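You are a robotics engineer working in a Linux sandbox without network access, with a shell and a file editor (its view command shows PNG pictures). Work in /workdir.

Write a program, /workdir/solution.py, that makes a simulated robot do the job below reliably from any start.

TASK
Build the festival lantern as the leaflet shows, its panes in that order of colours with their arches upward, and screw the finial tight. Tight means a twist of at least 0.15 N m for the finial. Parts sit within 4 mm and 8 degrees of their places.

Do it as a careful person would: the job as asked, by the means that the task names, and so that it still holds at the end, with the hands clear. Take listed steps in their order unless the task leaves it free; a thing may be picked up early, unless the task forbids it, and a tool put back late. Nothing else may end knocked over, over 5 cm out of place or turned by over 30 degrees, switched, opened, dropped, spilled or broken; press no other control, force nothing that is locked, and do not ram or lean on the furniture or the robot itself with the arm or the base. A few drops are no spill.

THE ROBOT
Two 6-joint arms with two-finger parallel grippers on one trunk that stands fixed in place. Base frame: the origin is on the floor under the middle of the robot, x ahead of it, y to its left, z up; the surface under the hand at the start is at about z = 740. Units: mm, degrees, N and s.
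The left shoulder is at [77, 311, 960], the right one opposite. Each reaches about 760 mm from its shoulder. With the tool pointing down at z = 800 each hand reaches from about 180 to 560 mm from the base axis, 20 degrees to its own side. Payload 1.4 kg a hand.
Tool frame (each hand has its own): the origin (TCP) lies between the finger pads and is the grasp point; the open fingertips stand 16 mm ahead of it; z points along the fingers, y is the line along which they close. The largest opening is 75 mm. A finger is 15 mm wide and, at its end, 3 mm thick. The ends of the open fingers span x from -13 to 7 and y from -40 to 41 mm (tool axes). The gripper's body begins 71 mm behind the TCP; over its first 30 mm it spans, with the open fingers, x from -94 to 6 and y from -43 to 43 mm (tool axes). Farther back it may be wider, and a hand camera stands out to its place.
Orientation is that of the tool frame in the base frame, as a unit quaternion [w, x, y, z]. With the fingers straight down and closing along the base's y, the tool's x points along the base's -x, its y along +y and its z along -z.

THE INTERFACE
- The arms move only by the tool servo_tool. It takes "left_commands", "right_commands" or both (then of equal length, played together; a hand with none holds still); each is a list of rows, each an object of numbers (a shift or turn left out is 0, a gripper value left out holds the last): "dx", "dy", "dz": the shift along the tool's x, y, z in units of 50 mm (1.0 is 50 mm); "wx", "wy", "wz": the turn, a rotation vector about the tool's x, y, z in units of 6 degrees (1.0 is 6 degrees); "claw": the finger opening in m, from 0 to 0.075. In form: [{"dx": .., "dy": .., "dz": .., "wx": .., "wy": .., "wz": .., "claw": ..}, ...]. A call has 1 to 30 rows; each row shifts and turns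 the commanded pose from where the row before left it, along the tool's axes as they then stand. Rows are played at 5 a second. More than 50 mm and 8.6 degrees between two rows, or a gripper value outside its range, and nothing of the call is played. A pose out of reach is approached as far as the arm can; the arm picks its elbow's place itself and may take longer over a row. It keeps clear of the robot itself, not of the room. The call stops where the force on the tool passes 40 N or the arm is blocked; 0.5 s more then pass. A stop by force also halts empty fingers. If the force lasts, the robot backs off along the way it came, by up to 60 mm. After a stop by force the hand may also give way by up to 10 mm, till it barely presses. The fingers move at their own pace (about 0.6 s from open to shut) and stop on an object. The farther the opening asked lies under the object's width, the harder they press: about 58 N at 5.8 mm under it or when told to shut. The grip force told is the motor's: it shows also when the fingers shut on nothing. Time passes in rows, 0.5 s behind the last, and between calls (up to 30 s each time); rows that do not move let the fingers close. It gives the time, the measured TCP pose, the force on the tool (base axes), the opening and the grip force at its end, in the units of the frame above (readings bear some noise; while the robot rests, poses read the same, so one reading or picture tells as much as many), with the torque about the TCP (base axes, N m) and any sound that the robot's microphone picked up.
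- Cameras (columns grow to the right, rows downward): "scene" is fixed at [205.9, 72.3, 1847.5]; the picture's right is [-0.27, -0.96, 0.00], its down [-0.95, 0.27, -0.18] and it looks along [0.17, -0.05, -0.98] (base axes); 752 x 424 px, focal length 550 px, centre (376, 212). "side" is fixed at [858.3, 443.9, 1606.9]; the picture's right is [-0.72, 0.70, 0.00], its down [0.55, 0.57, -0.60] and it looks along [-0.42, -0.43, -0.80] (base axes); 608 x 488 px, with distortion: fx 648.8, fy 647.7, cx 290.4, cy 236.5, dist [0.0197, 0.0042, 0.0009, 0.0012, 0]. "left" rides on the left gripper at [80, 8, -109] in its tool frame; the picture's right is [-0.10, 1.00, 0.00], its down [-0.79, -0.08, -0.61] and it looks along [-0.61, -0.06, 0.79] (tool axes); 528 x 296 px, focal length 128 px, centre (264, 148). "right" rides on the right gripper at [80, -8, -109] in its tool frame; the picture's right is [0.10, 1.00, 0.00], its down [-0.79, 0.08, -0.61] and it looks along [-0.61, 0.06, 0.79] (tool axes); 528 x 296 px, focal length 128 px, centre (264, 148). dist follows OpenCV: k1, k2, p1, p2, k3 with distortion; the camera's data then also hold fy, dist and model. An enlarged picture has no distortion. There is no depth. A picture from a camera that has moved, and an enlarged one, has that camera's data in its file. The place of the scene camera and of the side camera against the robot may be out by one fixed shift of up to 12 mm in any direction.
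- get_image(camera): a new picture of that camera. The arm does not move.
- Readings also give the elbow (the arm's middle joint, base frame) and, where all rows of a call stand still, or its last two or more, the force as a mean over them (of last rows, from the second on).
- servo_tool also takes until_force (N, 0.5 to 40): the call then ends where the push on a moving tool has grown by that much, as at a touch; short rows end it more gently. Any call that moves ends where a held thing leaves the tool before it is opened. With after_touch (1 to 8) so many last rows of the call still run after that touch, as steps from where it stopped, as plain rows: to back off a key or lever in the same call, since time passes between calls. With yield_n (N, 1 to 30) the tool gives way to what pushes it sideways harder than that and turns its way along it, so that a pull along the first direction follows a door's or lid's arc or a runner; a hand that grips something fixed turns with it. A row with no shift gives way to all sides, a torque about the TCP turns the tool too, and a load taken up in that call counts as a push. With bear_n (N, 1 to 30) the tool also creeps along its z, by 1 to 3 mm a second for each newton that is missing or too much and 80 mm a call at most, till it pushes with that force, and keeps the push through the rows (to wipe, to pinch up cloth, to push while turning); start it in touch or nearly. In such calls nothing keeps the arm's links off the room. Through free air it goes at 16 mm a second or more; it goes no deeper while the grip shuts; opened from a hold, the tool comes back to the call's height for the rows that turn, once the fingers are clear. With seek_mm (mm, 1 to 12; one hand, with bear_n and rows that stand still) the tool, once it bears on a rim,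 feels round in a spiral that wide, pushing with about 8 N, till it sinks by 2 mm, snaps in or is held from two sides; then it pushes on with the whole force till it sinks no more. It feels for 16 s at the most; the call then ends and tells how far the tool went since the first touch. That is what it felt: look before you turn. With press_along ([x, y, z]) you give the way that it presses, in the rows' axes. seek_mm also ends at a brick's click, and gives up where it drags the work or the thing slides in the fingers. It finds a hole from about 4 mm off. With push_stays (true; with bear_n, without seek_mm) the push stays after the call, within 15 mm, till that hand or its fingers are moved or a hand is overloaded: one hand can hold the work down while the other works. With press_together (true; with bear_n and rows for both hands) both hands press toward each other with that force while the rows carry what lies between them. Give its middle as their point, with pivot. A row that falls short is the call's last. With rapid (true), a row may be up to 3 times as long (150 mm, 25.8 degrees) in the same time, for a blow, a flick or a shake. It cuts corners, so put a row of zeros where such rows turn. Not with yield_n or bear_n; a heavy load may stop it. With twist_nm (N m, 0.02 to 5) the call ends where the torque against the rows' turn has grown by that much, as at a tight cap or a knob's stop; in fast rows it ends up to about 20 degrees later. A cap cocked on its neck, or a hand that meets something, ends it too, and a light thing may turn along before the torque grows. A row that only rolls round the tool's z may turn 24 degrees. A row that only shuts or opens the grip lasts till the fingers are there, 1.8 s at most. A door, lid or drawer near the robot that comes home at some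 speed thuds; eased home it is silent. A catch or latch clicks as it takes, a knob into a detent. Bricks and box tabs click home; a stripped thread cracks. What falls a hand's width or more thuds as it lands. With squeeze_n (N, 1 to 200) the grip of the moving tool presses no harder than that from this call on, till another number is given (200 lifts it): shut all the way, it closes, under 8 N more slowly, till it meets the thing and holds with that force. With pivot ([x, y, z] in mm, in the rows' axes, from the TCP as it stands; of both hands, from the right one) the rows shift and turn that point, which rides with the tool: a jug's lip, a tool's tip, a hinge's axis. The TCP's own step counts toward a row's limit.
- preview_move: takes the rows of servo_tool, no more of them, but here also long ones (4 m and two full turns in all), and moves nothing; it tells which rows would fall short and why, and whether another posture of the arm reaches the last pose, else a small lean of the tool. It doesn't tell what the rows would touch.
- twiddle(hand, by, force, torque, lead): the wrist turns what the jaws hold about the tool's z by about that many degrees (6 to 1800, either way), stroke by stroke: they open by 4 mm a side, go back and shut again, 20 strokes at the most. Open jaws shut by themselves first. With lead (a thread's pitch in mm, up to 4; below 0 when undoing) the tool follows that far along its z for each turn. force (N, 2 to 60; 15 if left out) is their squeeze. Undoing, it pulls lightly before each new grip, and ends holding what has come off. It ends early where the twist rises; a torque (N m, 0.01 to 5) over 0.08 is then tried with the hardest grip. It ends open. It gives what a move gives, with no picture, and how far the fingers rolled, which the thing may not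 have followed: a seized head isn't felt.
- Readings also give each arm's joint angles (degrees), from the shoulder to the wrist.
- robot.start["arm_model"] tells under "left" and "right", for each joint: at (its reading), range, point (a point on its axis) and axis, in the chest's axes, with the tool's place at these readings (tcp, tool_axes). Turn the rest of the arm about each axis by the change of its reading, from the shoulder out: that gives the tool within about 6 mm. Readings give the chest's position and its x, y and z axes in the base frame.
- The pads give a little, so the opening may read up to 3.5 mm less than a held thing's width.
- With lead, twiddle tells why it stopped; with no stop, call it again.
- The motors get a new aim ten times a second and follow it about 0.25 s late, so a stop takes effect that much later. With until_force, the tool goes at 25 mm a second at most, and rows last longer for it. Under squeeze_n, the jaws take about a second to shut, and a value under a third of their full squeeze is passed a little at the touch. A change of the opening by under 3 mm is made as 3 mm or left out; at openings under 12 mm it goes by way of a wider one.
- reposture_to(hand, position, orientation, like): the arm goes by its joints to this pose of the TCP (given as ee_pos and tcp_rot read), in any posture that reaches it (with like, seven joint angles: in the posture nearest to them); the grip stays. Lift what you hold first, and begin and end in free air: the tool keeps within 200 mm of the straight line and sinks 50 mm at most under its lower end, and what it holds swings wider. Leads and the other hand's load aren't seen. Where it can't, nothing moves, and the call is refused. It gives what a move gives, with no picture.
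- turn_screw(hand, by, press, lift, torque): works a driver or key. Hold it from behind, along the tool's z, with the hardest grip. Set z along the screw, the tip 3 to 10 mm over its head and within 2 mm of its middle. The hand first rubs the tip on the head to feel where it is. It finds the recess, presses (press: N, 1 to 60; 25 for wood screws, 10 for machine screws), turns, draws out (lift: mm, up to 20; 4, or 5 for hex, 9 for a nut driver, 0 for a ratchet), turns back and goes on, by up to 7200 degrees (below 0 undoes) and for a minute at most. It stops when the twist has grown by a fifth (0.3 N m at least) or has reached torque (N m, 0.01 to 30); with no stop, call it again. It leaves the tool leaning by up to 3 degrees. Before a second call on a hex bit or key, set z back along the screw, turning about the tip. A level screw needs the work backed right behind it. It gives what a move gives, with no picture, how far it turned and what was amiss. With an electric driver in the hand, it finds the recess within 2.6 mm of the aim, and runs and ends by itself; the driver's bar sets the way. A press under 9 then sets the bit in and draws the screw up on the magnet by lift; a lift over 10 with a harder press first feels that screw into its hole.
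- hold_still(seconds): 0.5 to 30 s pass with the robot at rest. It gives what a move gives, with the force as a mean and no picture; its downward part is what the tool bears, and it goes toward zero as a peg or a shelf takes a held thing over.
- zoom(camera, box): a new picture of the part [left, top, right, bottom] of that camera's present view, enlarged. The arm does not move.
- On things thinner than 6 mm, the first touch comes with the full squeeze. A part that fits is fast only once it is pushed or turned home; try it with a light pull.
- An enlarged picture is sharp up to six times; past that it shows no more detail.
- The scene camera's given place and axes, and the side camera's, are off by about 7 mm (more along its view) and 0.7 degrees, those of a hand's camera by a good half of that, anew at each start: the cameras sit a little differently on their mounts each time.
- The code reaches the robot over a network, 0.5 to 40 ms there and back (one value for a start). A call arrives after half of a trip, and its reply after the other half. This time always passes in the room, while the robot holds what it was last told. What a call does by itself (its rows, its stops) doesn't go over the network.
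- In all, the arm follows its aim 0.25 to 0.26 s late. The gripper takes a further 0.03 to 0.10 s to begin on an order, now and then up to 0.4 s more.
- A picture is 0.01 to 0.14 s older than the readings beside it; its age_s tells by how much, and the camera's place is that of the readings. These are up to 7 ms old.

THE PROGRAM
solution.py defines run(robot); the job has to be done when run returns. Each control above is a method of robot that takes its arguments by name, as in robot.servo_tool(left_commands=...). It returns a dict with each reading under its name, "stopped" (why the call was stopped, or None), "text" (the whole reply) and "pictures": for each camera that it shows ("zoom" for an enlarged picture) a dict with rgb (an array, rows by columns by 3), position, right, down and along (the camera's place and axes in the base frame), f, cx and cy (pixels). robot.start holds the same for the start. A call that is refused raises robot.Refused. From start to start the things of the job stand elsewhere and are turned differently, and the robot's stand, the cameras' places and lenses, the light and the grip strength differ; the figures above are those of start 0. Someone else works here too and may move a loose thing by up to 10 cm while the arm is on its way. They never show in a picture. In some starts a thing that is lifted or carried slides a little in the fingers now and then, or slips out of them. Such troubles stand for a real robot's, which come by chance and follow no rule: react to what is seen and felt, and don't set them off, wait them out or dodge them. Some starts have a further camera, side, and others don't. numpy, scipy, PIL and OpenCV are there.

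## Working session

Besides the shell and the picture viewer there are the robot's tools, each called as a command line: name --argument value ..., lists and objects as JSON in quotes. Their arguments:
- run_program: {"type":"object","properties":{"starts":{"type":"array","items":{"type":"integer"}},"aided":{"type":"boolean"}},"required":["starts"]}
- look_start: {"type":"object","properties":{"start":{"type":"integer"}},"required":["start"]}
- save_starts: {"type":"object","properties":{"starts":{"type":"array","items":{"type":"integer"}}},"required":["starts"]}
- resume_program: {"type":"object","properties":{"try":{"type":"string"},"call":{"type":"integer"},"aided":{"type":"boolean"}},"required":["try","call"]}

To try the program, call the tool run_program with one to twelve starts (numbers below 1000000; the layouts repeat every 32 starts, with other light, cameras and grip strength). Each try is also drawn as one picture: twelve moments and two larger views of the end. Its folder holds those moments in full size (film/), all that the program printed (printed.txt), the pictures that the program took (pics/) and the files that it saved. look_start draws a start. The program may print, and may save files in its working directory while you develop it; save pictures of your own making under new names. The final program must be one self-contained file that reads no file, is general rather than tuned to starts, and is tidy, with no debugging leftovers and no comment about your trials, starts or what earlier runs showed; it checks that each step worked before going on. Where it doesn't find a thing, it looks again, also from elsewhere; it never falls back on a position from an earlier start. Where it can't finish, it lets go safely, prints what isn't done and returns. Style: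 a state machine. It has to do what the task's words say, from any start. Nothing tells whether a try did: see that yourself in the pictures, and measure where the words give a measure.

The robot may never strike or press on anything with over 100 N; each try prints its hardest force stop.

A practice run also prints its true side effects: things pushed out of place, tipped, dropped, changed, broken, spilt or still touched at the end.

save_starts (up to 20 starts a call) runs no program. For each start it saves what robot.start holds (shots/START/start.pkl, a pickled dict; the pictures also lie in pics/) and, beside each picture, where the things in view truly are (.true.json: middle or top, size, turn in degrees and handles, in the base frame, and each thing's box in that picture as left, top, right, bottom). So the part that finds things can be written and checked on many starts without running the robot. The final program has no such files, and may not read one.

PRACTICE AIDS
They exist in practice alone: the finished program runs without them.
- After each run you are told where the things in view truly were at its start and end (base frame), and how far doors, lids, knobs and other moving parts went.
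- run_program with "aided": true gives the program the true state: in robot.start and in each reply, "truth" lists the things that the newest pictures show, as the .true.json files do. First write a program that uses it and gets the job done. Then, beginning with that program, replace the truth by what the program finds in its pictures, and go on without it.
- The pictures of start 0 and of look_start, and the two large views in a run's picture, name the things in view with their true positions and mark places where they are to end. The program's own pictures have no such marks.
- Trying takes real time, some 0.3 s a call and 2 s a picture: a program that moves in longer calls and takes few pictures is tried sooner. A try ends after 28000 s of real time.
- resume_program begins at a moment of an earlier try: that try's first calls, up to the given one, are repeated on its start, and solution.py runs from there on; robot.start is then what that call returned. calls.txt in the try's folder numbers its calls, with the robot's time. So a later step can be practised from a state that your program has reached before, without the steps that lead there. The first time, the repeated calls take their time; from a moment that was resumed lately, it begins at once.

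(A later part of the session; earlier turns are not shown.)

```bash
cd /workdir; cat src/j_plan.py src/k_job.py
```

```text
# ---------------------------------------------------------------------------- planning

DOWN = np.diag([-1.0, 1.0, -1.0])   # fingers down, the camera toward the robot


@dataclasses.dataclass(frozen=True, eq=False)
class Grip:
    """A way to hold a part."""
    T: np.ndarray           # the tool's pose in the part's frame
    width: float
    cost: float
    squeeze: float = 30.0
    spare: float = 16.0     # how much wider than the part the fingers open to take it
    short: float = 0.0      # how far above its seat a pane has to be let go, for the pillars are in the way


def pinch(point, tilt, pad, spin=0):
    """The tool's pose that puts a place (x, z) of the pads on a point. A positive tilt lowers the camera's side."""
    rotation = turn([0, 0, spin]) @ DOWN @ turn([0, -tilt, 0])
    return pose(point - rotation @ [pad[0], 0, pad[1]], rotation)


@functools.cache
def grips_for(name):
    def fan(height, reach, width, tilts=range(-80, 81, 10), out=0.0, spin=0, cost=0.0, **more):
        return [Grip(pinch((out, 0, height), tilt, (0.8, reach), spin), width, cost + (tilt / 45) ** 2, **more)
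                for tilt in tilts]

    if name in PANE_COLOURS:
        edges = [Grip(pinch((0, 0, 86 - EDGE_HOLD), tilt, (5.7 if tilt > 0 else -4.0, 16)), 47, 12 + abs(tilt) / 45,
                      squeeze=15.0, spare=12.0, short=EDGE_HOLD + 5.5) for tilt in (-45, -35, 25, 35, 45, 55)]
        return (fan(78, 12, 4, range(-45, 46, 5), spin=90, spare=14.0) + edges
                + fan(60, 15, 47, cost=15.0, squeeze=20.0, spare=12.0))
    return {
        'holder': fan(11, 12, 46, spare=18.0),
        'candle': fan(22, 10, 38, spare=18.0),
        'pillar': fan(74, 6, 14.4) + fan(60, 13.5, 14.4, cost=3.0),
        'ring': [grip for spin in (90, 270) for grip in fan(7.5, 13.5, 25.2, range(-45, 46, 5), 58.4, spin, squeeze=45.0)],
        'dome': fan(63, 12, 17.6, range(-60, 61, 5), squeeze=45.0),
        'bead': fan(8.5, 12.5, 25.2, range(-80, 81, 5)),
        'finial': fan(8, 12.5, 25.5, range(-80, 81, 5), squeeze=40.0),
    }[name]


EDGE_HOLD = 4.5     # how much of a pane's side edges the fingertips take


@functools.cache
def likenesses(name):
    """The turns about its own axis that leave a part looking the same."""
    return np.array([spun(angle) for angle in range(0, 360, 180 if name in PANE_COLOURS else 60 if name == 'ring' else 10)])


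class Spot:
    """Where a part rests or is to rest.

    mouth is how far it goes into what takes it. Each way lists shifts from there by which it can come and go.
    """

    def __init__(self, T, mouth=0.0, ways=None, slot=False):
        self.T, self.mouth, self.slot = T, mouth, slot
        self.ways = ways or [[(mouth + 3) * UP, (mouth + 20) * UP]]


@dataclasses.dataclass(frozen=True, eq=False)
class Stance:
    """How a hand holds a part at a spot."""
    arm: Arm
    grip: Grip
    spot: Spot
    seat: np.ndarray    # the part's pose
    way: list           # the shifts by which it comes and goes
    back: np.ndarray    # the shift by which the open hand comes and goes
    cost: float

    @property
    def tool(self):
        return self.seat @ self.grip.T


class Planner:
    """Finds hands, grips and stances for one part, among the other things as they stand."""

    LEAST_MARGIN = 3.0

    def __init__(self, room, arms, part):
        self.room, self.arms, self.part = room, arms, part
        self.obstacles = room.obstacles(part)

    def reachable(self, arm, grip, spot):
        """The stances that the joints allow, with the cost of their postures; the cheapest first."""
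        seats = spot.T @ likenesses(self.part.name)
        tools = seats @ grip.T
        tools[:, 2, 3] += grip.short * spot.slot
        tips = tools[:, None, :3, 3] + HAND_CORNERS @ tools[:, :3, :3].swapaxes(1, 2)
        above = (tips[..., 2] - ground(tips)).min(1) > 0.3
        seats, tools = seats[above], tools[above]
        if not len(seats):
            return []
        backs = 32 * unit(UP - tools[:, :3, 2])
        found = []
        for way in spot.ways:
            poses = np.repeat(tools[None], len(way) + 2, 0)
            poses[1, :, :3, 3] += backs
            poses[2:, :, :3, 3] += np.array(way)[:, None] - grip.short * spot.slot * UP
            joints = arm.joints_for(poses)
            margin = arm.margin(joints).min(0)
            cost = 30 / np.maximum(margin, 1) + ((joints[0, :, 4] - 90) / 45) ** 2 + (joints[0, :, 5] / 90) ** 2
            found += [(Stance(arm, grip, spot, seats[i], way, backs[i], cost[i]), joints[:, i])
                      for i in np.flatnonzero(margin > self.LEAST_MARGIN)]
        return sorted(found, key=lambda each: each[0].cost)

    def crowding(self, stance, joints):
        """The cost of how near to other things a stance brings the hand."""
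        grip = stance.grip
        wide = min(75, round(grip.width + (EASE if stance.spot.slot else grip.spare)))
        bulks = [Bulk.of_hand(wide)] * 2 + [Bulk.of_hand(round(grip.width))] * (len(joints) - 2)
        least = Room.FAR
        for posture, bulk in zip(joints, bulks):
            below, around = self.room.clearance(stance.arm, posture, [bulk], self.obstacles)
            least = min(least, around)
            if below < 0.3 or least < 0.5:
                return np.inf
        return 30 / (least + 3) - 30 / (Room.FAR + 3)

    def stance(self, arm, grip, spot, limit=np.inf):
        """The cheapest stance of a hand with a grip at a spot; None if there is none under the limit."""
        best = None
        for stance, joints in self.reachable(arm, grip, spot)[:14]:
            if stance.cost >= limit:
                break
            cost = stance.cost + self.crowding(stance, joints)
            if cost < limit:
                best, limit = dataclasses.replace(stance, cost=cost), cost
        return best

    def holds(self, spot):
        """The best stance at a spot for each hand and grip that has one."""
        stances = [self.stance(arm, grip, spot) for arm in self.arms for grip in grips_for(self.part.name)]
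        return sorted(filter(None, stances), key=lambda stance: stance.cost + stance.grip.cost)

    def link(self, holds, spot, limit=np.inf):
        """The cheapest way to have the part at a spot in one of these holds, as (cost, hold, stance at the spot)."""
        best = (limit, None, None)
        for hold in holds:
            cost = hold.cost + hold.grip.cost
            other = self.stance(hold.arm, hold.grip, spot, best[0] - cost)
            if other:
                best = (cost + other.cost, hold, other)
        return best

    def rests(self):
        """Free spots where the part can be set down, the handiest first."""
        part, spots = self.part, []
        stands = PILLAR_STANDS if part.name == 'pillar' else PANE_STANDS if part.name in PANE_COLOURS else []
        others = [other for other in self.room.parts if other is not part]
        spots += [Spot(T, 12) for T in stands if all(norm(other.world[:3, 3] - T[:3, 3]) > 30 for other in others)]
        places = np.mgrid[-165:90:35, -370:380:37].reshape(2, -1).T
        free = np.linalg.norm(places[:, None] - self.obstacles[::5, :2], axis=2).min(1) - part.radius
        handy = np.abs(places[:, 1]) / 6 + np.abs(carry(self.arms[0].board, np.c_[places, 0 * free])[:, 0] - 390)
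        chosen = []
        for i in np.argsort(handy - 2 * np.minimum(free, 70)):
            inside = (places[i] - part.radius > MAT_LOW).all() and (places[i] + part.radius < MAT_HIGH).all()
            if inside and free[i] > 22 and len(chosen) < 6 and all(norm(places[i] - other) > 60 for other in chosen):
                chosen.append(places[i])
        rotations = [] if stands else [UPRIGHT]
        if part.world[2, 2] < 0.5 and part.name not in ('ring', 'dome'):
            rotations += [turn([0, 0, angle]) @ LYING for angle in range(0, 360, 30)]
        return spots + [Spot(part.resting(place, rotation)) for place in chosen for rotation in rotations]

    def transfer(self, source, goal):
        """The next move that brings the part to its goal, at once or by way of a rest: (cost, take, put)."""
        takes = self.holds(source)
        best = self.link(takes, goal)
        puts = self.holds(goal) if takes and best[0] > DETOUR else []
        for rest in self.rests() if puts else []:
            if apart(rest.T, source.T)[0] > 25 or angle_between(rest.T[:3, 2], source.T[:3, 2]) > 15:
                cost, take, put = self.link(takes, rest, best[0] - DETOUR)
                if take:
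                    more, onward, _ = self.link(puts, rest, best[0] - DETOUR / 2 - cost)
                    if onward:
                        best = (cost + more + DETOUR / 2, take, put)
        return best


DETOUR = 24.0       # from this cost on, a rest on the way is considered
EASE = 5.0          # how much the fingers open to let go in a narrow place
HAND_CORNERS = np.array([(x, y, z) for x, z in ((6.7, 16), (-5, 16), (-94, -60), (108, -102), (108, -140)) for y in (-4, 4)])


def raised(arm, joints, height):
    """The joint angles that put the hand so much higher, leaning outward no more than its reach asks; or None."""
    T = shifted(arm.pose_at(joints), height * UP)
    axis = unit(np.cross(T[:3, 3] - carry(arm.foot, arm.linkage.root), UP))
    options = arm.joints_for(np.array([pose(T[:3, 3], turn(axis * lean) @ T[:3, :3]) for lean in range(0, 70, 2)]))
    enough = np.flatnonzero(arm.margin(options) >= min(5.0, arm.margin(joints)))
    return options[enough[0]] if len(enough) else None


def divided(arm, a, b, pace):
    """Joint angles from a to b, so close that the hand moves no more than pace from one to the next."""
    poses = [arm.pose_at(joints) for joints in np.linspace(a, b, 7)]
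    fastest = max(max(far, 4.2 * angle) for far, angle in map(apart, poses, poses[1:]))
    return list(np.linspace(a, b, math.ceil(6 * fastest / pace + 1e-6) + 1)[1:])


def route(room, arm, goal, gap):
    """A free way for an arm to these joint angles: up, across and down, as a list of joint angles for each row."""
    bulks = [Bulk.of_hand(round(gap))] + ([Bulk.of_load(arm.load)] if arm.load else [])
    obstacles = room.obstacles()

    def clearance(joints):
        return min(room.clearance(arm, joints, bulks, obstacles))

    def ladder(foot):
        rungs = [(foot, clearance(foot))]
        for height in range(20, 260, 20):
            rung = raised(arm, foot, height)
            if rung is None or np.abs(rung - rungs[-1][0]).max() > 30 or clearance(rung) < min(rungs[0][1] - 1.5, 1.0):
                break
            rungs.append((rung, clearance(rung)))
        return rungs

    up, down = ladder(arm.joints), ladder(goal)
    for need in (15, 8, 3):
        for i, j in sorted(itertools.product(range(len(up)), range(len(down))), key=sum):
            if min(up[i][1], down[j][1]) < need:
                continue
            across = divided(arm, up[i][0], down[j][0], 10.0)
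            if all(clearance(across[k]) >= need for k in np.argsort(np.arange(len(across)) * 0.618 % 1)):
                legs = [(a[0], b[0], min(a[1], b[1])) for rungs in (up[:i + 1], down[j::-1]) for a, b in zip(rungs, rungs[1:])]
                way = [divided(arm, a, b, np.clip(1.5 * room_left, 7, 22)) for a, b, room_left in legs]
                way.insert(i, [up[i][0]] + divided(arm, up[i][0], down[j][0], 1.5 * need + 5) + [down[j][0]])
                return sum(way, [])
    raise Setback(f'no free way for the {arm.side} arm')


# ---------------------------------------------------------------------------- the job

class State(enum.Enum):
    SURVEY, CHOOSE, PLAN, FETCH, CARRY, FIT, CHECK, SEARCH, SCREW, FINISH, GIVE_UP, END = range(12)


class Step:
    """A part that the leaflet asks for, and its place."""

    def __init__(self, name, T, mouth, ways=None):
        self.name, self.T, self.mouth, self.ways, self.part = name, T, mouth, ways, None

    def spot(self, base):
        return Spot(base.T @ self.T, self.mouth, self.ways, self.name in PANE_COLOURS)


def leaflet(shoulder):
    """The steps in the leaflet's order. Among pillars and among panes, those farthest from a shoulder come first."""
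    def far_first(steps):
        return sorted(steps, key=lambda step: -norm(step.T[:2, 3] - shoulder[:2]))

    pillars = [Step('pillar', pose(polar(SOCKET_RADIUS, angle, FLOOR_Z)), 12) for angle in range(30, 360, 60)]
    panes = [Step(PANE_COLOURS[angle // 60 % 3], spun(angle, polar(SLOT_RADIUS, angle, FLOOR_Z)), 12,
                  [[15 * UP, polar(aside, angle, 19)] for aside in (18, -18)]) for angle in range(0, 360, 60)]
    return ([Step('holder', pose(FLOOR_Z * UP), 4.4), Step('candle', pose(19 * UP), 13)]
            + far_first(pillars) + far_first(panes)
            + [Step('ring', pose(106 * UP), 16), Step('dome', pose(111 * UP), 7),
               Step('bead', pose(179 * UP), 22), Step('finial', pose(193.3 * UP), 8)])


class Job:
    LOOSE = ('dome', 'ring', 'candle', 'holder', 'bead', 'finial')

    def __init__(self, robot):
        self.robot = robot
        self.arms = [Arm(robot, side) for side in ('left', 'right')]
        self.overhead = Eye(robot, 'scene')
        self.room = self.steps = self.step = self.part = self.take = self.put = None

    def run(self):
        state = State.SURVEY
        while state is not State.END:
            try:
                state = getattr(self, state.name.lower())()
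            except Setback as setback:
                state = self.recover(state, setback)

    def recover(self, state, setback):
        print(state.name, setback)
        return State.END

    # looking

    def observe(self, arm, focus, radius, parts=None, coarse=False, wobble=1.0):
        """Looks through a hand's camera, and corrects the poses of the hand and of some parts."""
        parts = parts or {}
        doubt = arm.doubt(wobble)
        scene = self.room.scene() + [arm.tool]
        marks = self.room.fixtures + [part for part in self.room.parts if part.steady and part not in parts]
        views = [arm.eye.look(), arm.eye.zoom(focus, radius)]
        pixels = math.sqrt(np.trace(doubt[:3, :3])) + 3 * math.sqrt(np.trace(doubt[3:, 3:]))
        Match(views[:1], scene, {arm.tool: doubt}, [each for each in (24, 16, 10, 6) if each < 3 * pixels] + [4], marks)
        if coarse:
            Match(views[1:], scene, parts, [20, 14, 9], list(parts), 4.0)
        base = self.room.base
        check = Match(views[:1], scene, {base: [1, 1, 0.01, 0.01, 0.01, 1]}, [4], [base])
        if check.support()[1] < 0.6:
            Match(views[:1], scene, {base: [15, 15, 0.01, 0.01, 0.01, 8]}, [24, 16, 10, 6, 4], [base])
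        match = Match(views, scene, {arm.tool: doubt, base: [0.5, 0.5, 0.01, 0.01, 0.01, 0.3], **parts}, [7, 5, 4], marks + list(parts))
        arm.learn(arm.tool.T, match.doubt(arm.tool))
        return views, match

    def calibrate(self, arm):
        """Finds where a hand's camera sits, from the fingertips, and gets a first idea of the arm's faults."""
        for place, tilt, swing in (((370, 200, 960), 25, 0), ((400, 130, 930), 35, 25), ((380, 200, 920), 15, -20)):
            self.travel(arm, self.posture(arm, place, tilt, swing), 50)
            if not arm.ready:
                self.observe(arm, arm.tool.T[:3, 3], 100)
                tips = Body('fingertips', arm.tool.solids[2::3], parent=arm.tool)
                view = arm.eye.zoom(carry(arm.tool.T, [-10, 0, 0]), 42)
                Match([view], self.room.scene() + [arm.tool], {arm.eye.body: [3.5, 3.5, 3.5, 0.35, 0.35, 0.35]},
                      [24, 16, 10, 6, 4], [tips], 3.0)
                arm.forget()
                arm.ready = True
            self.observe(arm, np.zeros(3), 110)

    # moving

    def posture(self, arm, place, tilt, swing=0):
        """The joint angles for a place in the robot's frame (on the arm's own side), with the hand tilted outward."""
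        place = np.multiply(place, [1, arm.outward, 1])
        rotation = turn([0, 0, heading(place - arm.linkage.root) - swing * arm.outward]) @ DOWN @ turn([0, -tilt, 0])
        return arm.linkage.solve(pose(place, rotation)) + arm.faults[:6]

    def travel(self, arm, joints, gap=None):
        arm.follow(route(self.room, arm, joints, arm.gap if gap is None else max(gap, arm.gap)), gap)

    def park(self, arm):
        joints = self.posture(arm, (190, 500, 1000), 0)
        if np.abs(joints - arm.joints).max() > 6:
            self.travel(arm, joints)

    # the states

    def survey(self):
        eye, seen = self.overhead, self.overhead.body.T
        eye.body.T = inverse(find_board(eye.look(), 749)) @ seen
        self.settle_board(seen)
        for arm in self.arms:
            self.park(arm)
        views = self.overview()
        Match([eye.wide], self.room.scene(), {eye.body: [25, 25, 25, 1.5, 1.5, 1.5]}, [14, 8, 5])
        Match(views, self.room.scene(), {eye.body: [10, 10, 10, 0.6, 0.6, 0.6]}, [6, 4])
        self.settle_board(seen)
        for T in PANE_STANDS:
            panes = [Part(colour, T, True) for colour in PANE_COLOURS]
            self.room.parts.append(max(panes, key=lambda pane: evidence(views[0], pane, self.room.fixtures)[0]))
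        for name in self.LOOSE:
            part = Part(name)
            if not find_part(views, part, self.room.scene(), (-240, -620), (175, 440)):
                raise Setback(f'the {name} is not to be seen')
            self.room.parts.append(part)
        self.steps = leaflet(carry(self.arms[0].foot, self.arms[0].linkage.root))
        return State.CHOOSE

    def settle_board(self, seen):
        board = seen @ inverse(self.overhead.body.T)
        board = spun(heading(board[:3, 0]), board[:3, 3])
        self.room = Room(board)
        self.room.parts = [Part('pillar', T, True) for T in PILLAR_STANDS]
        for arm in self.arms:
            arm.board = board
            arm.locate()

    def overview(self):
        self.overhead.look()
        return [self.overhead.zoom((-40, y, 20), 225) for y in (230, -60, -350)]

    def choose(self):
        self.step = next((step for step in self.steps if step.part is None), None)
        return State.PLAN if self.step else State.FINISH

    def plan(self):
        used = [step.part for step in self.steps]
        parts = [part for part in self.room.parts if part.name == self.step.name and part not in used]
        best, goal = (np.inf, None, None), self.step.spot(self.room.base)
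        for part in sorted(parts, key=lambda part: part.T[0, 3] + 0.1 * part.T[1, 3])[:2]:
            plan = Planner(self.room, self.arms, part).transfer(self.source(part), goal)
            if plan[0] < best[0] - 1:
                best, self.part = plan, part
        _, self.take, self.put = best
        if not self.take:
            raise Setback(f'no hand can bring the {self.step.name} to its place')
        self.last_leg = self.put.spot is goal
        return State.FETCH

    def source(self, part):
        return Spot(part.world, 12 if part.steady else 0)

    def restance(self, stance, spot, grip=None):
        stance = Planner(self.room, self.arms, self.part).stance(stance.arm, grip or stance.grip, spot)
        if not stance:
            raise Setback(f'the hand has no room for the {self.part.name}')
        return stance

    def fetch(self):
        arm, part, grip = self.take.arm, self.part, self.take.grip
        for other in self.arms:
            if other is not arm:
                self.park(other)
        if not arm.ready:
            self.calibrate(arm)
        radius = part.radius + 22
        near = arm.joints_for(shifted(self.take.tool, self.take.back))
        self.travel(arm, raised(arm, near, 40), min(75, grip.width + grip.spare))
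        self.observe(arm, part.centre, radius + 15, {part: part.doubt(0.5, 1) if part.steady else part.doubt((5, 5, 2), 8, 12)}, not part.steady)
        take = self.restance(self.take, self.source(part))
        self.travel(arm, arm.joints_for(shifted(take.tool, take.back)))
        hold = inverse(part.T) @ take.tool
        self.observe(arm, part.centre, radius, {part: part.doubt(0.5, 1) if part.steady else part.doubt(1.5, 3)})
        arm.glide(part.T @ hold, 8, 0.6)
        self.observe(arm, part.centre, radius, {part: part.doubt(0.5, 1) if part.steady else part.doubt(1, 2)})
        arm.glide(part.T @ hold, 8, 0.6)
        arm.shut(grip.squeeze)
        if not grip.width - 4.5 < arm.gap < grip.width + 2.5 or arm.gap < 0.8:
            raise Setback(f'the fingers have missed the {part.name}')
        part.attach(arm.tool)
        arm.load, part.steady = part, False
        self.observe(arm, part.centre, radius, {part: part.doubt(1, 2)})
        arm.glide(shifted(arm.tool.T, take.way[-1]), 6)
        self.observe(arm, part.centre, radius, {part: part.doubt(1.5, 3)})
        return State.CARRY

    def carry(self):
        arm, part = self.put.arm, self.part
        put = self.put = self.restance(self.put, self.step.spot(self.room.base) if self.last_leg else self.put.spot, dataclasses.replace(self.put.grip, T=inverse(part.T)))
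        self.travel(arm, arm.joints_for(shifted(put.tool, put.way[-1])))
        self.observe(arm, part.centre - 10 * UP, part.radius + 25, {part: part.doubt(1, 2)})
        return State.FIT

    def fit(self):
        put, part = self.put, self.part
        arm = put.arm
        seat = inverse(self.room.base.T) @ put.seat
        for attempt in range(4):
            hover = shifted(self.room.base.T @ seat, put.way[0])
            arm.glide(hover @ inverse(part.T), 6)
            self.observe(arm, part.world[:3, 3], max(40, 0.8 * part.radius + 15), {part: part.doubt(0.4, 0.7)})
            if norm((part.world - hover)[:2, 3]) < 1.0 and angle_between(part.world[:3, 2], hover[:3, 2]) < 0.8:
                break
        self.insert()
        self.observe(arm, part.centre, part.radius + 20, {part: part.doubt(1, 2)}, wobble=4)
        arm.load = None
        part.attach(None)
        arm.open(put.grip.width + (EASE + 3 if put.spot.slot else put.grip.spare))
        arm.glide(shifted(arm.tool.T, put.back), 8)
        return State.CHECK

    def insert(self):
        put, part = self.put, self.part
        arm = put.arm
        start = arm.tool.T
        depth = part.world[2, 3] - put.seat[2, 3] - put.grip.short * put.spot.slot
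        for down in np.arange(2, depth + 6, 2):
            arm.play([arm.reading_for(arm.joints_for(shifted(start, -down * UP)))])
            if down - (start[2, 3] - arm.tool.T[2, 3]) > 3.5:
                break
        arm.play([arm.read])

    def check(self):
        put, part = self.put, self.part
        self.observe(put.arm, part.centre, part.radius + 20, {part: part.doubt(2, 3)})
        part.steady = put.spot.mouth > 0
        if self.last_leg:
            self.step.part = part
            part.attach(self.room.base)
        return State.CHOOSE

    def finish(self):
        for arm in self.arms:
            self.park(arm)
        return State.END


def run(robot):
    Job(robot).run()
```

```bash
cd /workdir; sed -n '/STATE choose/,$p' runs/013_start1/log.txt | cut -c1-230 | head -120
```

```text
[   7    8.7] STATE choose 
[   7    8.7] STATE plan pillar
[   7    8.7]    take l at [-100.  145.    0.] tilt10 w14.4 c0.8 q[ 23.  18. 115.  38.  86. -26.] | put l at [-100.  145.    0.] tilt10 w14.4 c0.8 q[ 23.  18. 115.  38.  86. -26.]
[   7    8.7] STATE fetch pillar
[   8   26.1]    play l n19 claw 50  tcp [-86.36 168.16 197.39] err [ 1.2   1.67 -1.29] 0.45 F [-0.3  0.5  0.4] M [-0.01  0.    0.01] gap 50.0
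[  10   26.1]  obs1 l tcp [-93.71 182.97 209.88] d [  5.2   11.97 -16.1    1.01  -0.34   3.4 ] sup 555/0.88 0.6s
[  13   26.1]  obs2 l tcp [-97.63 185.61 211.28] d [ 3.58  1.07 -3.21 -0.05 -0.01  0.08] sup 1025/0.88 0.5s
[  14   29.7]    play l n9 claw 50  tcp [-69.19 114.56 183.86] err [-0.9   1.46  0.92] 0.33 F [-0.2  0.8  0.3] M [-0.01  0.05  0.  ] gap 50.0
[  16   29.7]  obs3 l tcp [-65.66 117.79 182.91] d [ 1.11  4.72  0.52 -0.42 -0.08 -0.07] sup 915/0.90 0.3s
[  17   33.3]    play l n13 claw 50  tcp [-87.56 182.32 173.73] err [ 1.21 -2.44 -0.48] 0.16 F [-0.7 -0.2 -0.5] M [ 0.   -0.02 -0.02] gap 50.0
[  19   33.3]  obs4 l tcp [-88.56 180.2  173.75] d [ 0.93 -2.13 -0.27  0.12 -0.04  0.43] sup 979/0.85 0.4s
[  20   36.8]    play l n11 claw 30.4  tcp [-102.04  148.83  153.03] err [-0.1   1.14  1.09] 0.27 F [-0.9  0.8 -0.1] M [-0.05 -0.01  0.04] gap 30.0
[  22   36.8]  obs5 l tcp [-100.3   150.27  152.7 ] d [ 0.03  2.26  0.33 -0.56 -0.03 -0.34] sup 753/0.90 0.4s
[  22   36.8]       pillar [-100.21  144.97    0.01] ax[0.03 0.06] | est-true [-0.19  0.02  0.01] tilt 0 moved [-0.21 -0.03  0.01 -0.06  0.03  0.  ] sup 60/0.98
[  23   39.4]    play l n8 claw None  tcp [-101.78  146.81  113.08] err [ 0.31 -0.84  1.14] 0.32 F [-0.6 -0.7  0.1] M [ 0.02 -0.01  0.02] gap 30.0
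[  25   39.4]  obs6 l tcp [-102.16  146.81  113.11] d [ 0.24 -0.29 -0.07  0.08  0.01  0.1 ] sup 781/0.88 0.4s
[  25   39.4]       pillar [-100.11  144.99    0.1 ] ax[-0.06  0.16] | est-true [-0.17  0.15  0.1 ] tilt 0 moved [ 0.1   0.03  0.08 -0.1  -0.09 -0.  ] sup 82/0.95
[  26   41.5]    play l n6 claw None  tcp [-99.94 146.28  79.82] err [ 0.37  0.61 -0.32] 0.27 F [ 0.1  0.7 -1.2] M [-0.04  0.03 -0.01] gap 30.0
[  27   42.4]    play l n2 claw None  tcp [-101.06  146.17   79.22] err [-0.72  0.5  -0.95] 0.29 F [ 0.  -0.9  0.4] M [-0.03  0.03  0.02] gap 30.0
[  28   43.3]    play l n2 claw None  tcp [-100.37  145.27   79.72] err [-0.02 -0.39 -0.43] 0.16 F [0.  0.3 0.2] M [ 0.02 -0.02 -0.01] gap 30.0
[  30   43.3]  obs7 l tcp [-101.13  145.25   79.7 ] d [ 0.46 -0.6  -0.06  0.09  0.06 -0.03] sup 750/0.84 0.4s
[  30   43.3]       pillar [-100.17  144.89    0.21] ax[0.02 0.28] | est-true [-0.15  0.15  0.21] tilt 0 moved [-0.05 -0.1   0.12 -0.11  0.08  0.  ] sup 86/0.86
[  31   44.7]    play l n2 claw None  tcp [-100.15  145.55   79.8 ] err [ 0.16 -0.16 -0.46] 0.29 F [-0.3  0.5  0.1] M [-0.06 -0.02  0.02] gap 30.0
[  32   47.0]    play l n6 claw 0 {'squeeze_n': 30.0} tcp [-98.95 146.74  80.19] err [1.18 1.22 0.42] 0.52 F [ 1.5  0.2 -0.6] M [ 0.02 -0.02 -0.02] gap 14.0
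[  34   47.0]  obs8 l tcp [-99.   145.87  80.16] d [-0.63 -0.6   0.14  0.02 -0.05  0.15] sup 730/0.85 0.4s
[  34   47.0]       pillar [-100.41  144.38    0.13] ax[-0.41 -0.23] | est-true [ 0.21  0.16 -0.87] tilt 1 moved [-0.25  0.41 -0.05  0.54 -0.39  0.  ] sup 65/0.76
[  35   49.4]    play l n7 claw None  tcp [-100.08  146.54  111.54] err [-1.1   0.44 -0.65] 0.16 F [ 0.1 -0.1 -0.5] M [ 0.02  0.02 -0.05] gap 14.0
[  37   49.4]  obs9 l tcp [-100.1   146.36  111.38] d [-0.09 -0.13  0.17  0.03  0.01  0.07] sup 720/0.85 0.4s
[  37   49.4]       pillar [-101.71  145.11   31.61] ax[-0.38 -0.2 ] | est-true [-0.06 -0.08 -0.39] tilt 1 moved [-0.07  0.04  0.26 -0.17 -0.05 -0.  ] sup 65/0.69
[  37   49.4] STATE carry pillar
[  38   51.2]    play l n4 claw None  tcp [-94.07 145.36 112.91] err [ 0.02 -1.    1.17] 0.43 F [-0.1 -0.1  0.1] M [ 0.02 -0.03  0.04] gap 14.0
[  40   51.2]  obs10 l tcp [-94.23 144.86 113.2 ] d [-0.34 -0.44 -0.23 -0.03 -0.06 -0.02] sup 755/0.88 0.4s
[  40   51.2]       pillar [-96.19 142.91  33.65] ax[-0.18  0.36] | est-true [-0.36  0.24 -0.35] tilt 0 moved [-0.02  0.05  0.2  -0.   -0.03 -0.  ] sup 69/0.75
[  40   51.2] STATE fit pillar
[  41   53.1]    play l n5 claw None  tcp [-94.45 145.93  94.65] err [-0.45 -0.35  0.07] 0.29 F [0.4 0.4 0.2] M [0.03 0.01 0.02] gap 14.0
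[  43   53.1]  obs11 l tcp [-94.39 146.28  94.54] d [ 0.25  0.26  0.07 -0.09  0.07 -0.06] sup 560/0.82 0.3s
[  43   53.1]       pillar [-96.96 145.16  15.07] ax[ 0.2  -0.23] | est-true [ 0.23 -0.06  0.07] tilt 0 moved [-0.    0.2   0.09  0.15 -0.04  0.  ] sup 71/0.71
[  44   54.2]    play l n1 claw None  tcp [-94.57 146.57  92.94] err [-0.21  0.05  0.39] 0.05 F [ 0.4 -0.5  0.5] M [ 0.02  0.02 -0.02] gap 14.0
[  45   54.9]    play l n1 claw None  tcp [-94.85 146.67  90.94] err [-0.49  0.15  0.39] 0.05 F [0.7 0.1 4.9] M [ 0.05  0.03 -0.04] gap 14.0
[  46   55.6]    play l n1 claw None  tcp [-94.95 146.66  90.64] err [-0.59  0.15  2.09] 0.16 F [ 1.2 -0.5  9. ] M [ 0.01  0.04 -0.01] gap 14.0
[  47   56.3]    play l n1 claw None  tcp [-94.93 146.56  90.24] err [-0.59  0.05  3.69] 0.22 F [-0.1 -0.2 11.1] M [ 0.05  0.06 -0.01] gap 14.0
[  48   57.0]    play l n1 claw None  tcp [-94.85 146.76  91.04] err [0.08 0.2  0.8 ] 0.11 F [ 0.3 -1.1  4.5] M [ 0.   -0.03 -0.01] gap 14.0
[  50   57.0]  obs12 l tcp [-94.74 146.62  91.1 ] d [-0.19 -0.   -0.03  0.05 -0.1  -0.06] sup 743/0.85 0.5s
[  50   57.0]       pillar [-97.43 145.21  11.7 ] ax[0.26 0.06] | est-true [-0.19  0.27 -0.3 ] tilt 0 moved [-0.2  -0.29  0.06 -0.29  0.11  0.  ] sup 66/0.72
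[  51   58.9]    play l n3 claw 30.4  tcp [-95.24 146.91  90.2 ] err [-0.4   0.5  -0.11] 0.10 F [ 0.8 -0.4  0.3] M [0.01 0.02 0.02] gap 30.0
[  52   60.4]    play l n5 claw None  tcp [-96.26 148.75 119.97] err [ 0.71 -0.62 -2.11] 0.12 F [ 0.2  0.2 -0.6] M [ 0.01 -0.01  0.01] gap 30.0
[  52   60.4] STATE check pillar
[  54   60.4]  obs13 l tcp [-96.55 148.5  119.57] d [ 0.06 -0.38  0.4   0.09  0.03  0.15] sup 727/0.80 0.4s
[  54   60.4]       pillar [-98.48 146.32  11.58] ax[ 0.73 -0.96] | est-true [12.2  -3.57  8.56] tilt 13 moved [-1.07  1.08 -0.12  1.02  0.5  -0.  ] sup 2/0.02
[  57   66.2]  obs14 l tcp [-96.29 148.49 119.77] d [-0.2   0.19 -0.18 -0.05 -0.04  0.02] sup 719/0.79 0.4s
[  57   66.2]       pillar [-99.5  146.87  11.49] ax[ 0.96 -1.42] | est-true [11.39 -3.44  8.47] tilt 13 moved [-0.43  0.53 -0.1   0.45  0.23 -0.  ] sup 2/0.02
[  57   66.2] STATE choose pillar
[  57   66.2] STATE plan pillar
[  57   66.2]    take l at [-100.  200.    0.] tilt30 w14.4 c0.9 q[ 17.   6. 139.   8.  98.  15.] | put l at [ -1. -66.  16.] tilt30 w14.4 c1.1 q[41. 46. 74. 31. 89. -0.]
[  57   66.2] STATE fetch pillar
[  58   71.8]    play l n13 claw 30.4  tcp [-110.36  200.29  154.21] err [ 0.19 -0.1   3.72] 0.47 F [-1.3  0.4 -0.2] M [-0.02  0.02 -0.02] gap 30.0
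[  60   71.8]  obs15 l tcp [-111.48  201.38  155.51] d [ 0.32  1.09 -1.69 -0.18 -0.01 -0.13] sup 1007/0.87 0.4s
[  60   71.8]       pillar [-99.94 199.95  -0.03] ax[-0.15 -0.15] | est-true [-0.08 -0.2  -0.03] tilt 0 moved [ 0.06 -0.05 -0.03  0.15 -0.15  0.  ] sup 68/0.89
[  61   74.7]    play l n9 claw None  tcp [-110.64  202.2   108.51] err [ 0.05  0.48 -1.93] 0.67 F [-1.   0.  -0.5] M [-0.01  0.01  0.01] gap 30.0
[  63   74.7]  obs16 l tcp [-110.98  202.65  108.71] d [ 0.26  0.39 -0.38  0.02  0.06  0.03] sup 907/0.82 0.4s
[  63   74.7]       pillar [-99.98 199.87  -0.06] ax[-0.26 -0.07] | est-true [-0.22 -0.2  -0.06] tilt 0 moved [-0.04 -0.08 -0.03 -0.08 -0.11 -0.  ] sup 92/0.88
[  64   76.7]    play l n5 claw None  tcp [-102.73  199.88   80.57] err [-0.15 -0.57  1.04] 0.50 F [1.1 0.3 0.9] M [-0.04  0.03  0.02] gap 30.0
[  65   77.6]    play l n2 claw None  tcp [-102.55  200.75   78.95] err [ 0.06  0.33 -0.56] 0.26 F [-0.2 -0.2 -0.1] M [-0.01  0.01 -0.03] gap 30.0
[  66   78.5]    play l n2 claw None  tcp [-103.36  200.91   78.34] err [-0.73  0.52 -1.18] 0.15 F [0.4 0.9 0.5] M [ 0.04 -0.01  0.  ] gap 30.0
[  67   79.4]    play l n2 claw None  tcp [-102.07  199.76   80.32] err [ 0.55 -0.66  0.85] 0.25 F [-0.1  0.3  0.3] M [-0.03 -0.01  0.04] gap 30.0
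[  68   80.3]    play l n2 claw None  tcp [-102.46  200.55   79.36] err [ 0.16  0.14 -0.16] 0.29 F [-0.5 -1.1  0.4] M [0.04 0.   0.03] gap 30.0
[  70   80.3]  obs17 l tcp [-102.59  200.51   79.19] d [ 0.2  -0.06  0.08  0.06  0.06  0.04] sup 753/0.75 0.4s
[  70   80.3]       pillar [-100.1   199.79   -0.06] ax[-0.06 -0.04] | est-true [-0.16 -0.24 -0.06] tilt 0 moved [-0.12 -0.08  0.01 -0.03  0.2   0.  ] sup 94/0.81
[  71   81.7]    play l n2 claw None  tcp [-102.5   200.61   79.58] err [-0.05  0.23  0.06] 0.14 F [ 1.  -0.3 -1.2] M [ 0.    0.   -0.02] gap 30.0
[  72   84.0]    play l n6 claw 0 {'squeeze_n': 30.0} tcp [-102.69  200.6    79.5 ] err [-0.2 -0.  -0.1] 0.34 F [ 0.1  1.3 -0.3] M [-0.02 -0.01  0.  ] gap 14.0
[  74   84.0]  obs18 l tcp [-102.5   201.49   79.56] d [-0.06  0.91 -0.03 -0.12 -0.03 -0.13] sup 689/0.73 0.5s
[  74   84.0]       pillar [-99.95 199.42   0.2 ] ax[-0.3  -0.84] | est-true [-0.24 -0.36 -0.8 ] tilt 1 moved [-0.1  -1.32  0.21  0.77 -0.21 -0.  ] sup 73/0.71
[  75   86.4]    play l n7 claw None  tcp [-101.41  202.    111.7 ] err [1.09 0.27 0.19] 0.26 F [-0.7  0.2 -1. ] M [ 0.02 -0.04 -0.02] gap 14.0
[  77   86.4]  obs19 l tcp [-101.31  201.54  111.48] d [-0.04 -0.44  0.28  0.08  0.01 -0.01] sup 815/0.80 0.4s
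[  77   86.4]       pillar [-98.51 199.09  32.01] ax[-0.41 -0.59] | est-true [ 0.11 -0.46  0.01] tilt 1 moved [-0.05 -0.27 -0.12 -0.17  0.12 -0.  ] sup 69/0.67
[  77   86.4] STATE carry pillar
[  78   92.0]    play l n20 claw None  tcp [  0.46 -61.07 128.06] err [-0.19  0.44  0.6 ] 0.55 F [ 0.6 -0.3 -0.6] M [0.02 0.   0.  ] gap 14.0
[  80   92.0]  obs20 l tcp [ -0.7  -62.67 129.92] d [-1.01 -1.98 -1.55  0.28 -0.29  0.02] sup 510/0.84 0.2s
[  80   92.0]       pillar [ -0.41 -67.08  50.73] ax[-0.03  0.47] | est-true [ 0.56  0.35 -0.27] tilt 0 moved [-0.26 -0.09  0.24 -0.14  0.04  0.  ] sup 85/0.71
[  80   92.0] STATE fit pillar
[  81   93.8]    play l n5 claw None  tcp [  1.28 -61.42 110.07] err [ 0.44  0.23 -0.15] 0.38 F [ 0.1  0.1 -0.1] M [ 0.03 -0.02 -0.03] gap 14.0
[  83   93.8]  obs21 l tcp [  1.07 -62.11 110.03] d [-0.22 -0.66  0.18  0.04 -0.12  0.09] sup 711/0.85 0.2s
[  83   93.8]       pillar [  1.16 -66.34  30.89] ax[0.02 0.4 ] | est-true [ 0.18  0.03 -0.11] tilt 0 moved [-0.1   0.05  0.06  0.01 -0.02 -0.  ] sup 80/0.78
[  84   94.7]    play l n1 claw None  tcp [  1.38 -62.7  108.33] err [ 0.09 -0.93  0.31] 0.05 F [ 0.6 -0.1  0.9] M [ 0.04  0.01 -0.01] gap 14.0
[  85   95.4]    play l n1 claw None  tcp [  1.27 -61.89 106.43] err [-0.02 -0.11  0.41] 0.16 F [-0.1 -0.5 -0.5] M [-0.01  0.01  0.  ] gap 14.0
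[  86   96.1]    play l n1 claw None  tcp [  1.   -62.38 105.04] err [-0.31 -0.6   1.  ] 0.20 F [-0.4 -0.2  1.1] M [0.   0.04 0.05] gap 14.0
[  87   96.8]    play l n1 claw None  tcp [  1.08 -61.96 102.94] err [-0.21 -0.19  0.91] 0.05 F [0.1 0.3 0.6] M [ 0.04 -0.01  0.02] gap 14.0
[  88   97.6]    play l n1 claw None  tcp [  0.7  -61.95 100.25] err [-0.6  -0.18  0.2 ] 0.20 F [-1.1  0.5  0.7] M [0.02 0.   0.01] gap 14.0
[  89   98.3]    play l n1 claw None  tcp [  1.09 -61.73  98.55] err [-0.21  0.04  0.51] 0.05 F [ 0.3 -0.8  0.5] M [-0.02  0.02 -0.02] gap 14.0
[  90   99.0]    play l n1 claw None  tcp [  0.8  -61.92  95.85] err [-0.5  -0.15 -0.19] 0.20 F [ 1.6 -2.1  1.1] M [-0.01  0.   -0.04] gap 14.0
[  91   99.8]    play l n1 claw None  tcp [  0.99 -61.71  94.75] err [-0.3   0.07  0.71] 0.09 F [-2.1  2.1  0.3] M [0.01 0.01 0.01] gap 14.0
[  92  100.5]    play l n1 claw None  tcp [  0.9  -62.6   94.74] err [-0.41 -0.82  2.71] 0.09 F [-0.9  0.6  4.2] M [ 0.1   0.04 -0.02] gap 14.0
[  93  101.2]    play l n1 claw None  tcp [  2.5  -62.88  94.1 ] err [ 1.19 -1.09  4.13] 0.43 F [-0.7  0.5  6.4] M [0.09 0.08 0.02] gap 14.0
[  94  102.1]    play l n1 claw None  tcp [  2.93 -63.09  95.11] err [ 0.39 -0.2   1.  ] 0.28 F [-2.1  1.4  3.1] M [0.05 0.03 0.01] gap 14.0
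[  96  102.1]  obs22 l tcp [  3.06 -62.89  95.08] d [ 0.03  0.24  0.02  0.12 -0.04  0.01] sup 659/0.84 0.3s
[  96  102.1]       pillar [  0.66 -65.62  15.95] ax[ 2.   -0.81] | est-true [ 0.51 -0.36 -0.09] tilt 2 moved [-3.29  0.07  0.03  0.06  2.61 -0.  ] sup 82/0.73
[  97  103.7]    play l n3 claw 30.4  tcp [  2.76 -62.69  94.98] err [0.09 0.   0.9 ] 0.28 F [-1.5 -0.1 -0.2] M [ 0.02 -0.01  0.01] gap 30.8
[  98  105.2]    play l n5 claw None  tcp [ -2.64 -58.16 123.55] err [ 0.69 -1.14 -2.33] 0.05 F [ 0.1  0.4 -1.1] M [0.03 0.01 0.01] gap 30.8
[  98  105.2] STATE check pillar
[ 100  105.2]  obs23 l tcp [ -1.94 -57.55 123.03] d [ 0.13  0.92  0.52  0.02  0.15 -0.08] sup 630/0.86 0.2s
[ 100  105.2]       pillar [ -2.49 -65.4   16.07] ax[0.07 0.04] | est-true [0.58 0.63 0.07] tilt 0 moved [-2.84 -1.36  0.    0.22 -2.09 -0.  ] sup 97/0.82
[ 103  111.0]  obs24 l tcp [ -1.91 -57.63 123.01] d [-0.05 -0.04  0.05  0.02 -0.04  0.02] sup 647/0.87 0.2s
[ 103  111.0]       pillar [ -2.73 -65.36  16.27] ax[-0.05  0.23] | est-true [0.22 0.85 0.27] tilt 0 moved [-0.11  0.13  0.2  -0.11 -0.2  -0.  ] sup 101/0.82
[ 103  111.0] STATE choose pillar
[ 103  111.0] STATE plan pillar
[ 103  111.0]    take l at [-25. 145.   0.] tilt30 w14.4 c0.6 q[ 22.  23. 116.  13. 100.  19.] | put l at [57. 32. 16.] tilt30 w14.4 c1.0 q[28. 44. 77. 29. 88. -3.]
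[ 103  111.0] STATE fetch pillar
[ 104  117.1]    play l n16 claw 30.4  tcp [-36.83 145.26 150.43] err [-1.33 -0.24 -0.1 ] 0.40 F [ 1.3 -0.2  0. ] M [ 0.    0.02 -0.02] gap 30.8
[ 106  117.1]  obs25 l tcp [-36.94 145.71 150.71] d [-0.04  0.45 -0.3  -0.29 -0.13 -0.21] sup 1137/0.88 0.4s
[ 106  117.1]       pillar [-24.86 144.95   0.02] ax[-0.17  0.06] | est-true [-0.02  0.01  0.02] tilt 0 moved [ 0.14 -0.05  0.02 -0.06 -0.17 -0.  ] sup 70/0.92
[ 107  119.7]    play l n8 claw None  tcp [-35.44 146.17 111.68] err [0.24 0.83 1.19] 0.14 F [ 0.2 -0.5  0.8] M [ 0.01 -0.02  0.01] gap 30.8
[ 109  119.7]  obs26 l tcp [-35.84 145.72 112.18] d [ 0.09 -0.45 -0.62  0.03 -0.06 -0.02] sup 1205/0.85 0.4s
[ 109  119.7]       pillar [-24.8  144.85   0.08] ax[-0.32  0.17] | est-true [-0.1   0.01  0.08] tilt 0 moved [ 0.06 -0.1   0.06 -0.11 -0.15  0.  ] sup 95/0.88
[ 110  121.9]    play l n6 claw None  tcp [-26.35 145.43  80.94] err [1.18 0.06 1.32] 0.35 F [ 0.  -0.3  0.9] M [0.01 0.03 0.02] gap 30.8
[ 111  122.8]    play l n2 claw None  tcp [-28.24 145.51  78.97] err [-0.71  0.15 -0.69] 0.35 F [ 0.2 -0.6  0.4] M [-0.01  0.   -0.02] gap 30.8
[ 112  123.7]    play l n2 claw None  tcp [-28.11 145.46  77.97] err [-0.6   0.05 -1.69] 0.15 F [ 1.8 -0.7  0. ] M [-0.01  0.    0.  ] gap 30.8
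[ 113  124.6]    play l n2 claw None  tcp [-25.72 145.68  80.96] err [1.78 0.27 1.33] 0.25 F [ 1.9 -0.2 -0.1] M [-0.02  0.02 -0.01] gap 30.8
[ 114  125.5]    play l n2 claw None  tcp [-28.5  145.27  78.7 ] err [-1.   -0.16 -0.99] 0.38 F [-0.2  0.  -0.2] M [-0.02  0.01  0.03] gap 30.8
[ 116  125.5]  obs27 l tcp [-28.38 146.06  78.14] d [ 0.19  0.79  0.54 -0.16  0.03 -0.09] sup 1030/0.79 0.4s
[ 116  125.5]       pillar [-24.68 144.91  -0.05] ax[-0.47  0.11] | est-true [-0.12  0.01 -0.06] tilt 0 moved [ 0.12  0.06 -0.13  0.07 -0.15 -0.  ] sup 75/0.68
```

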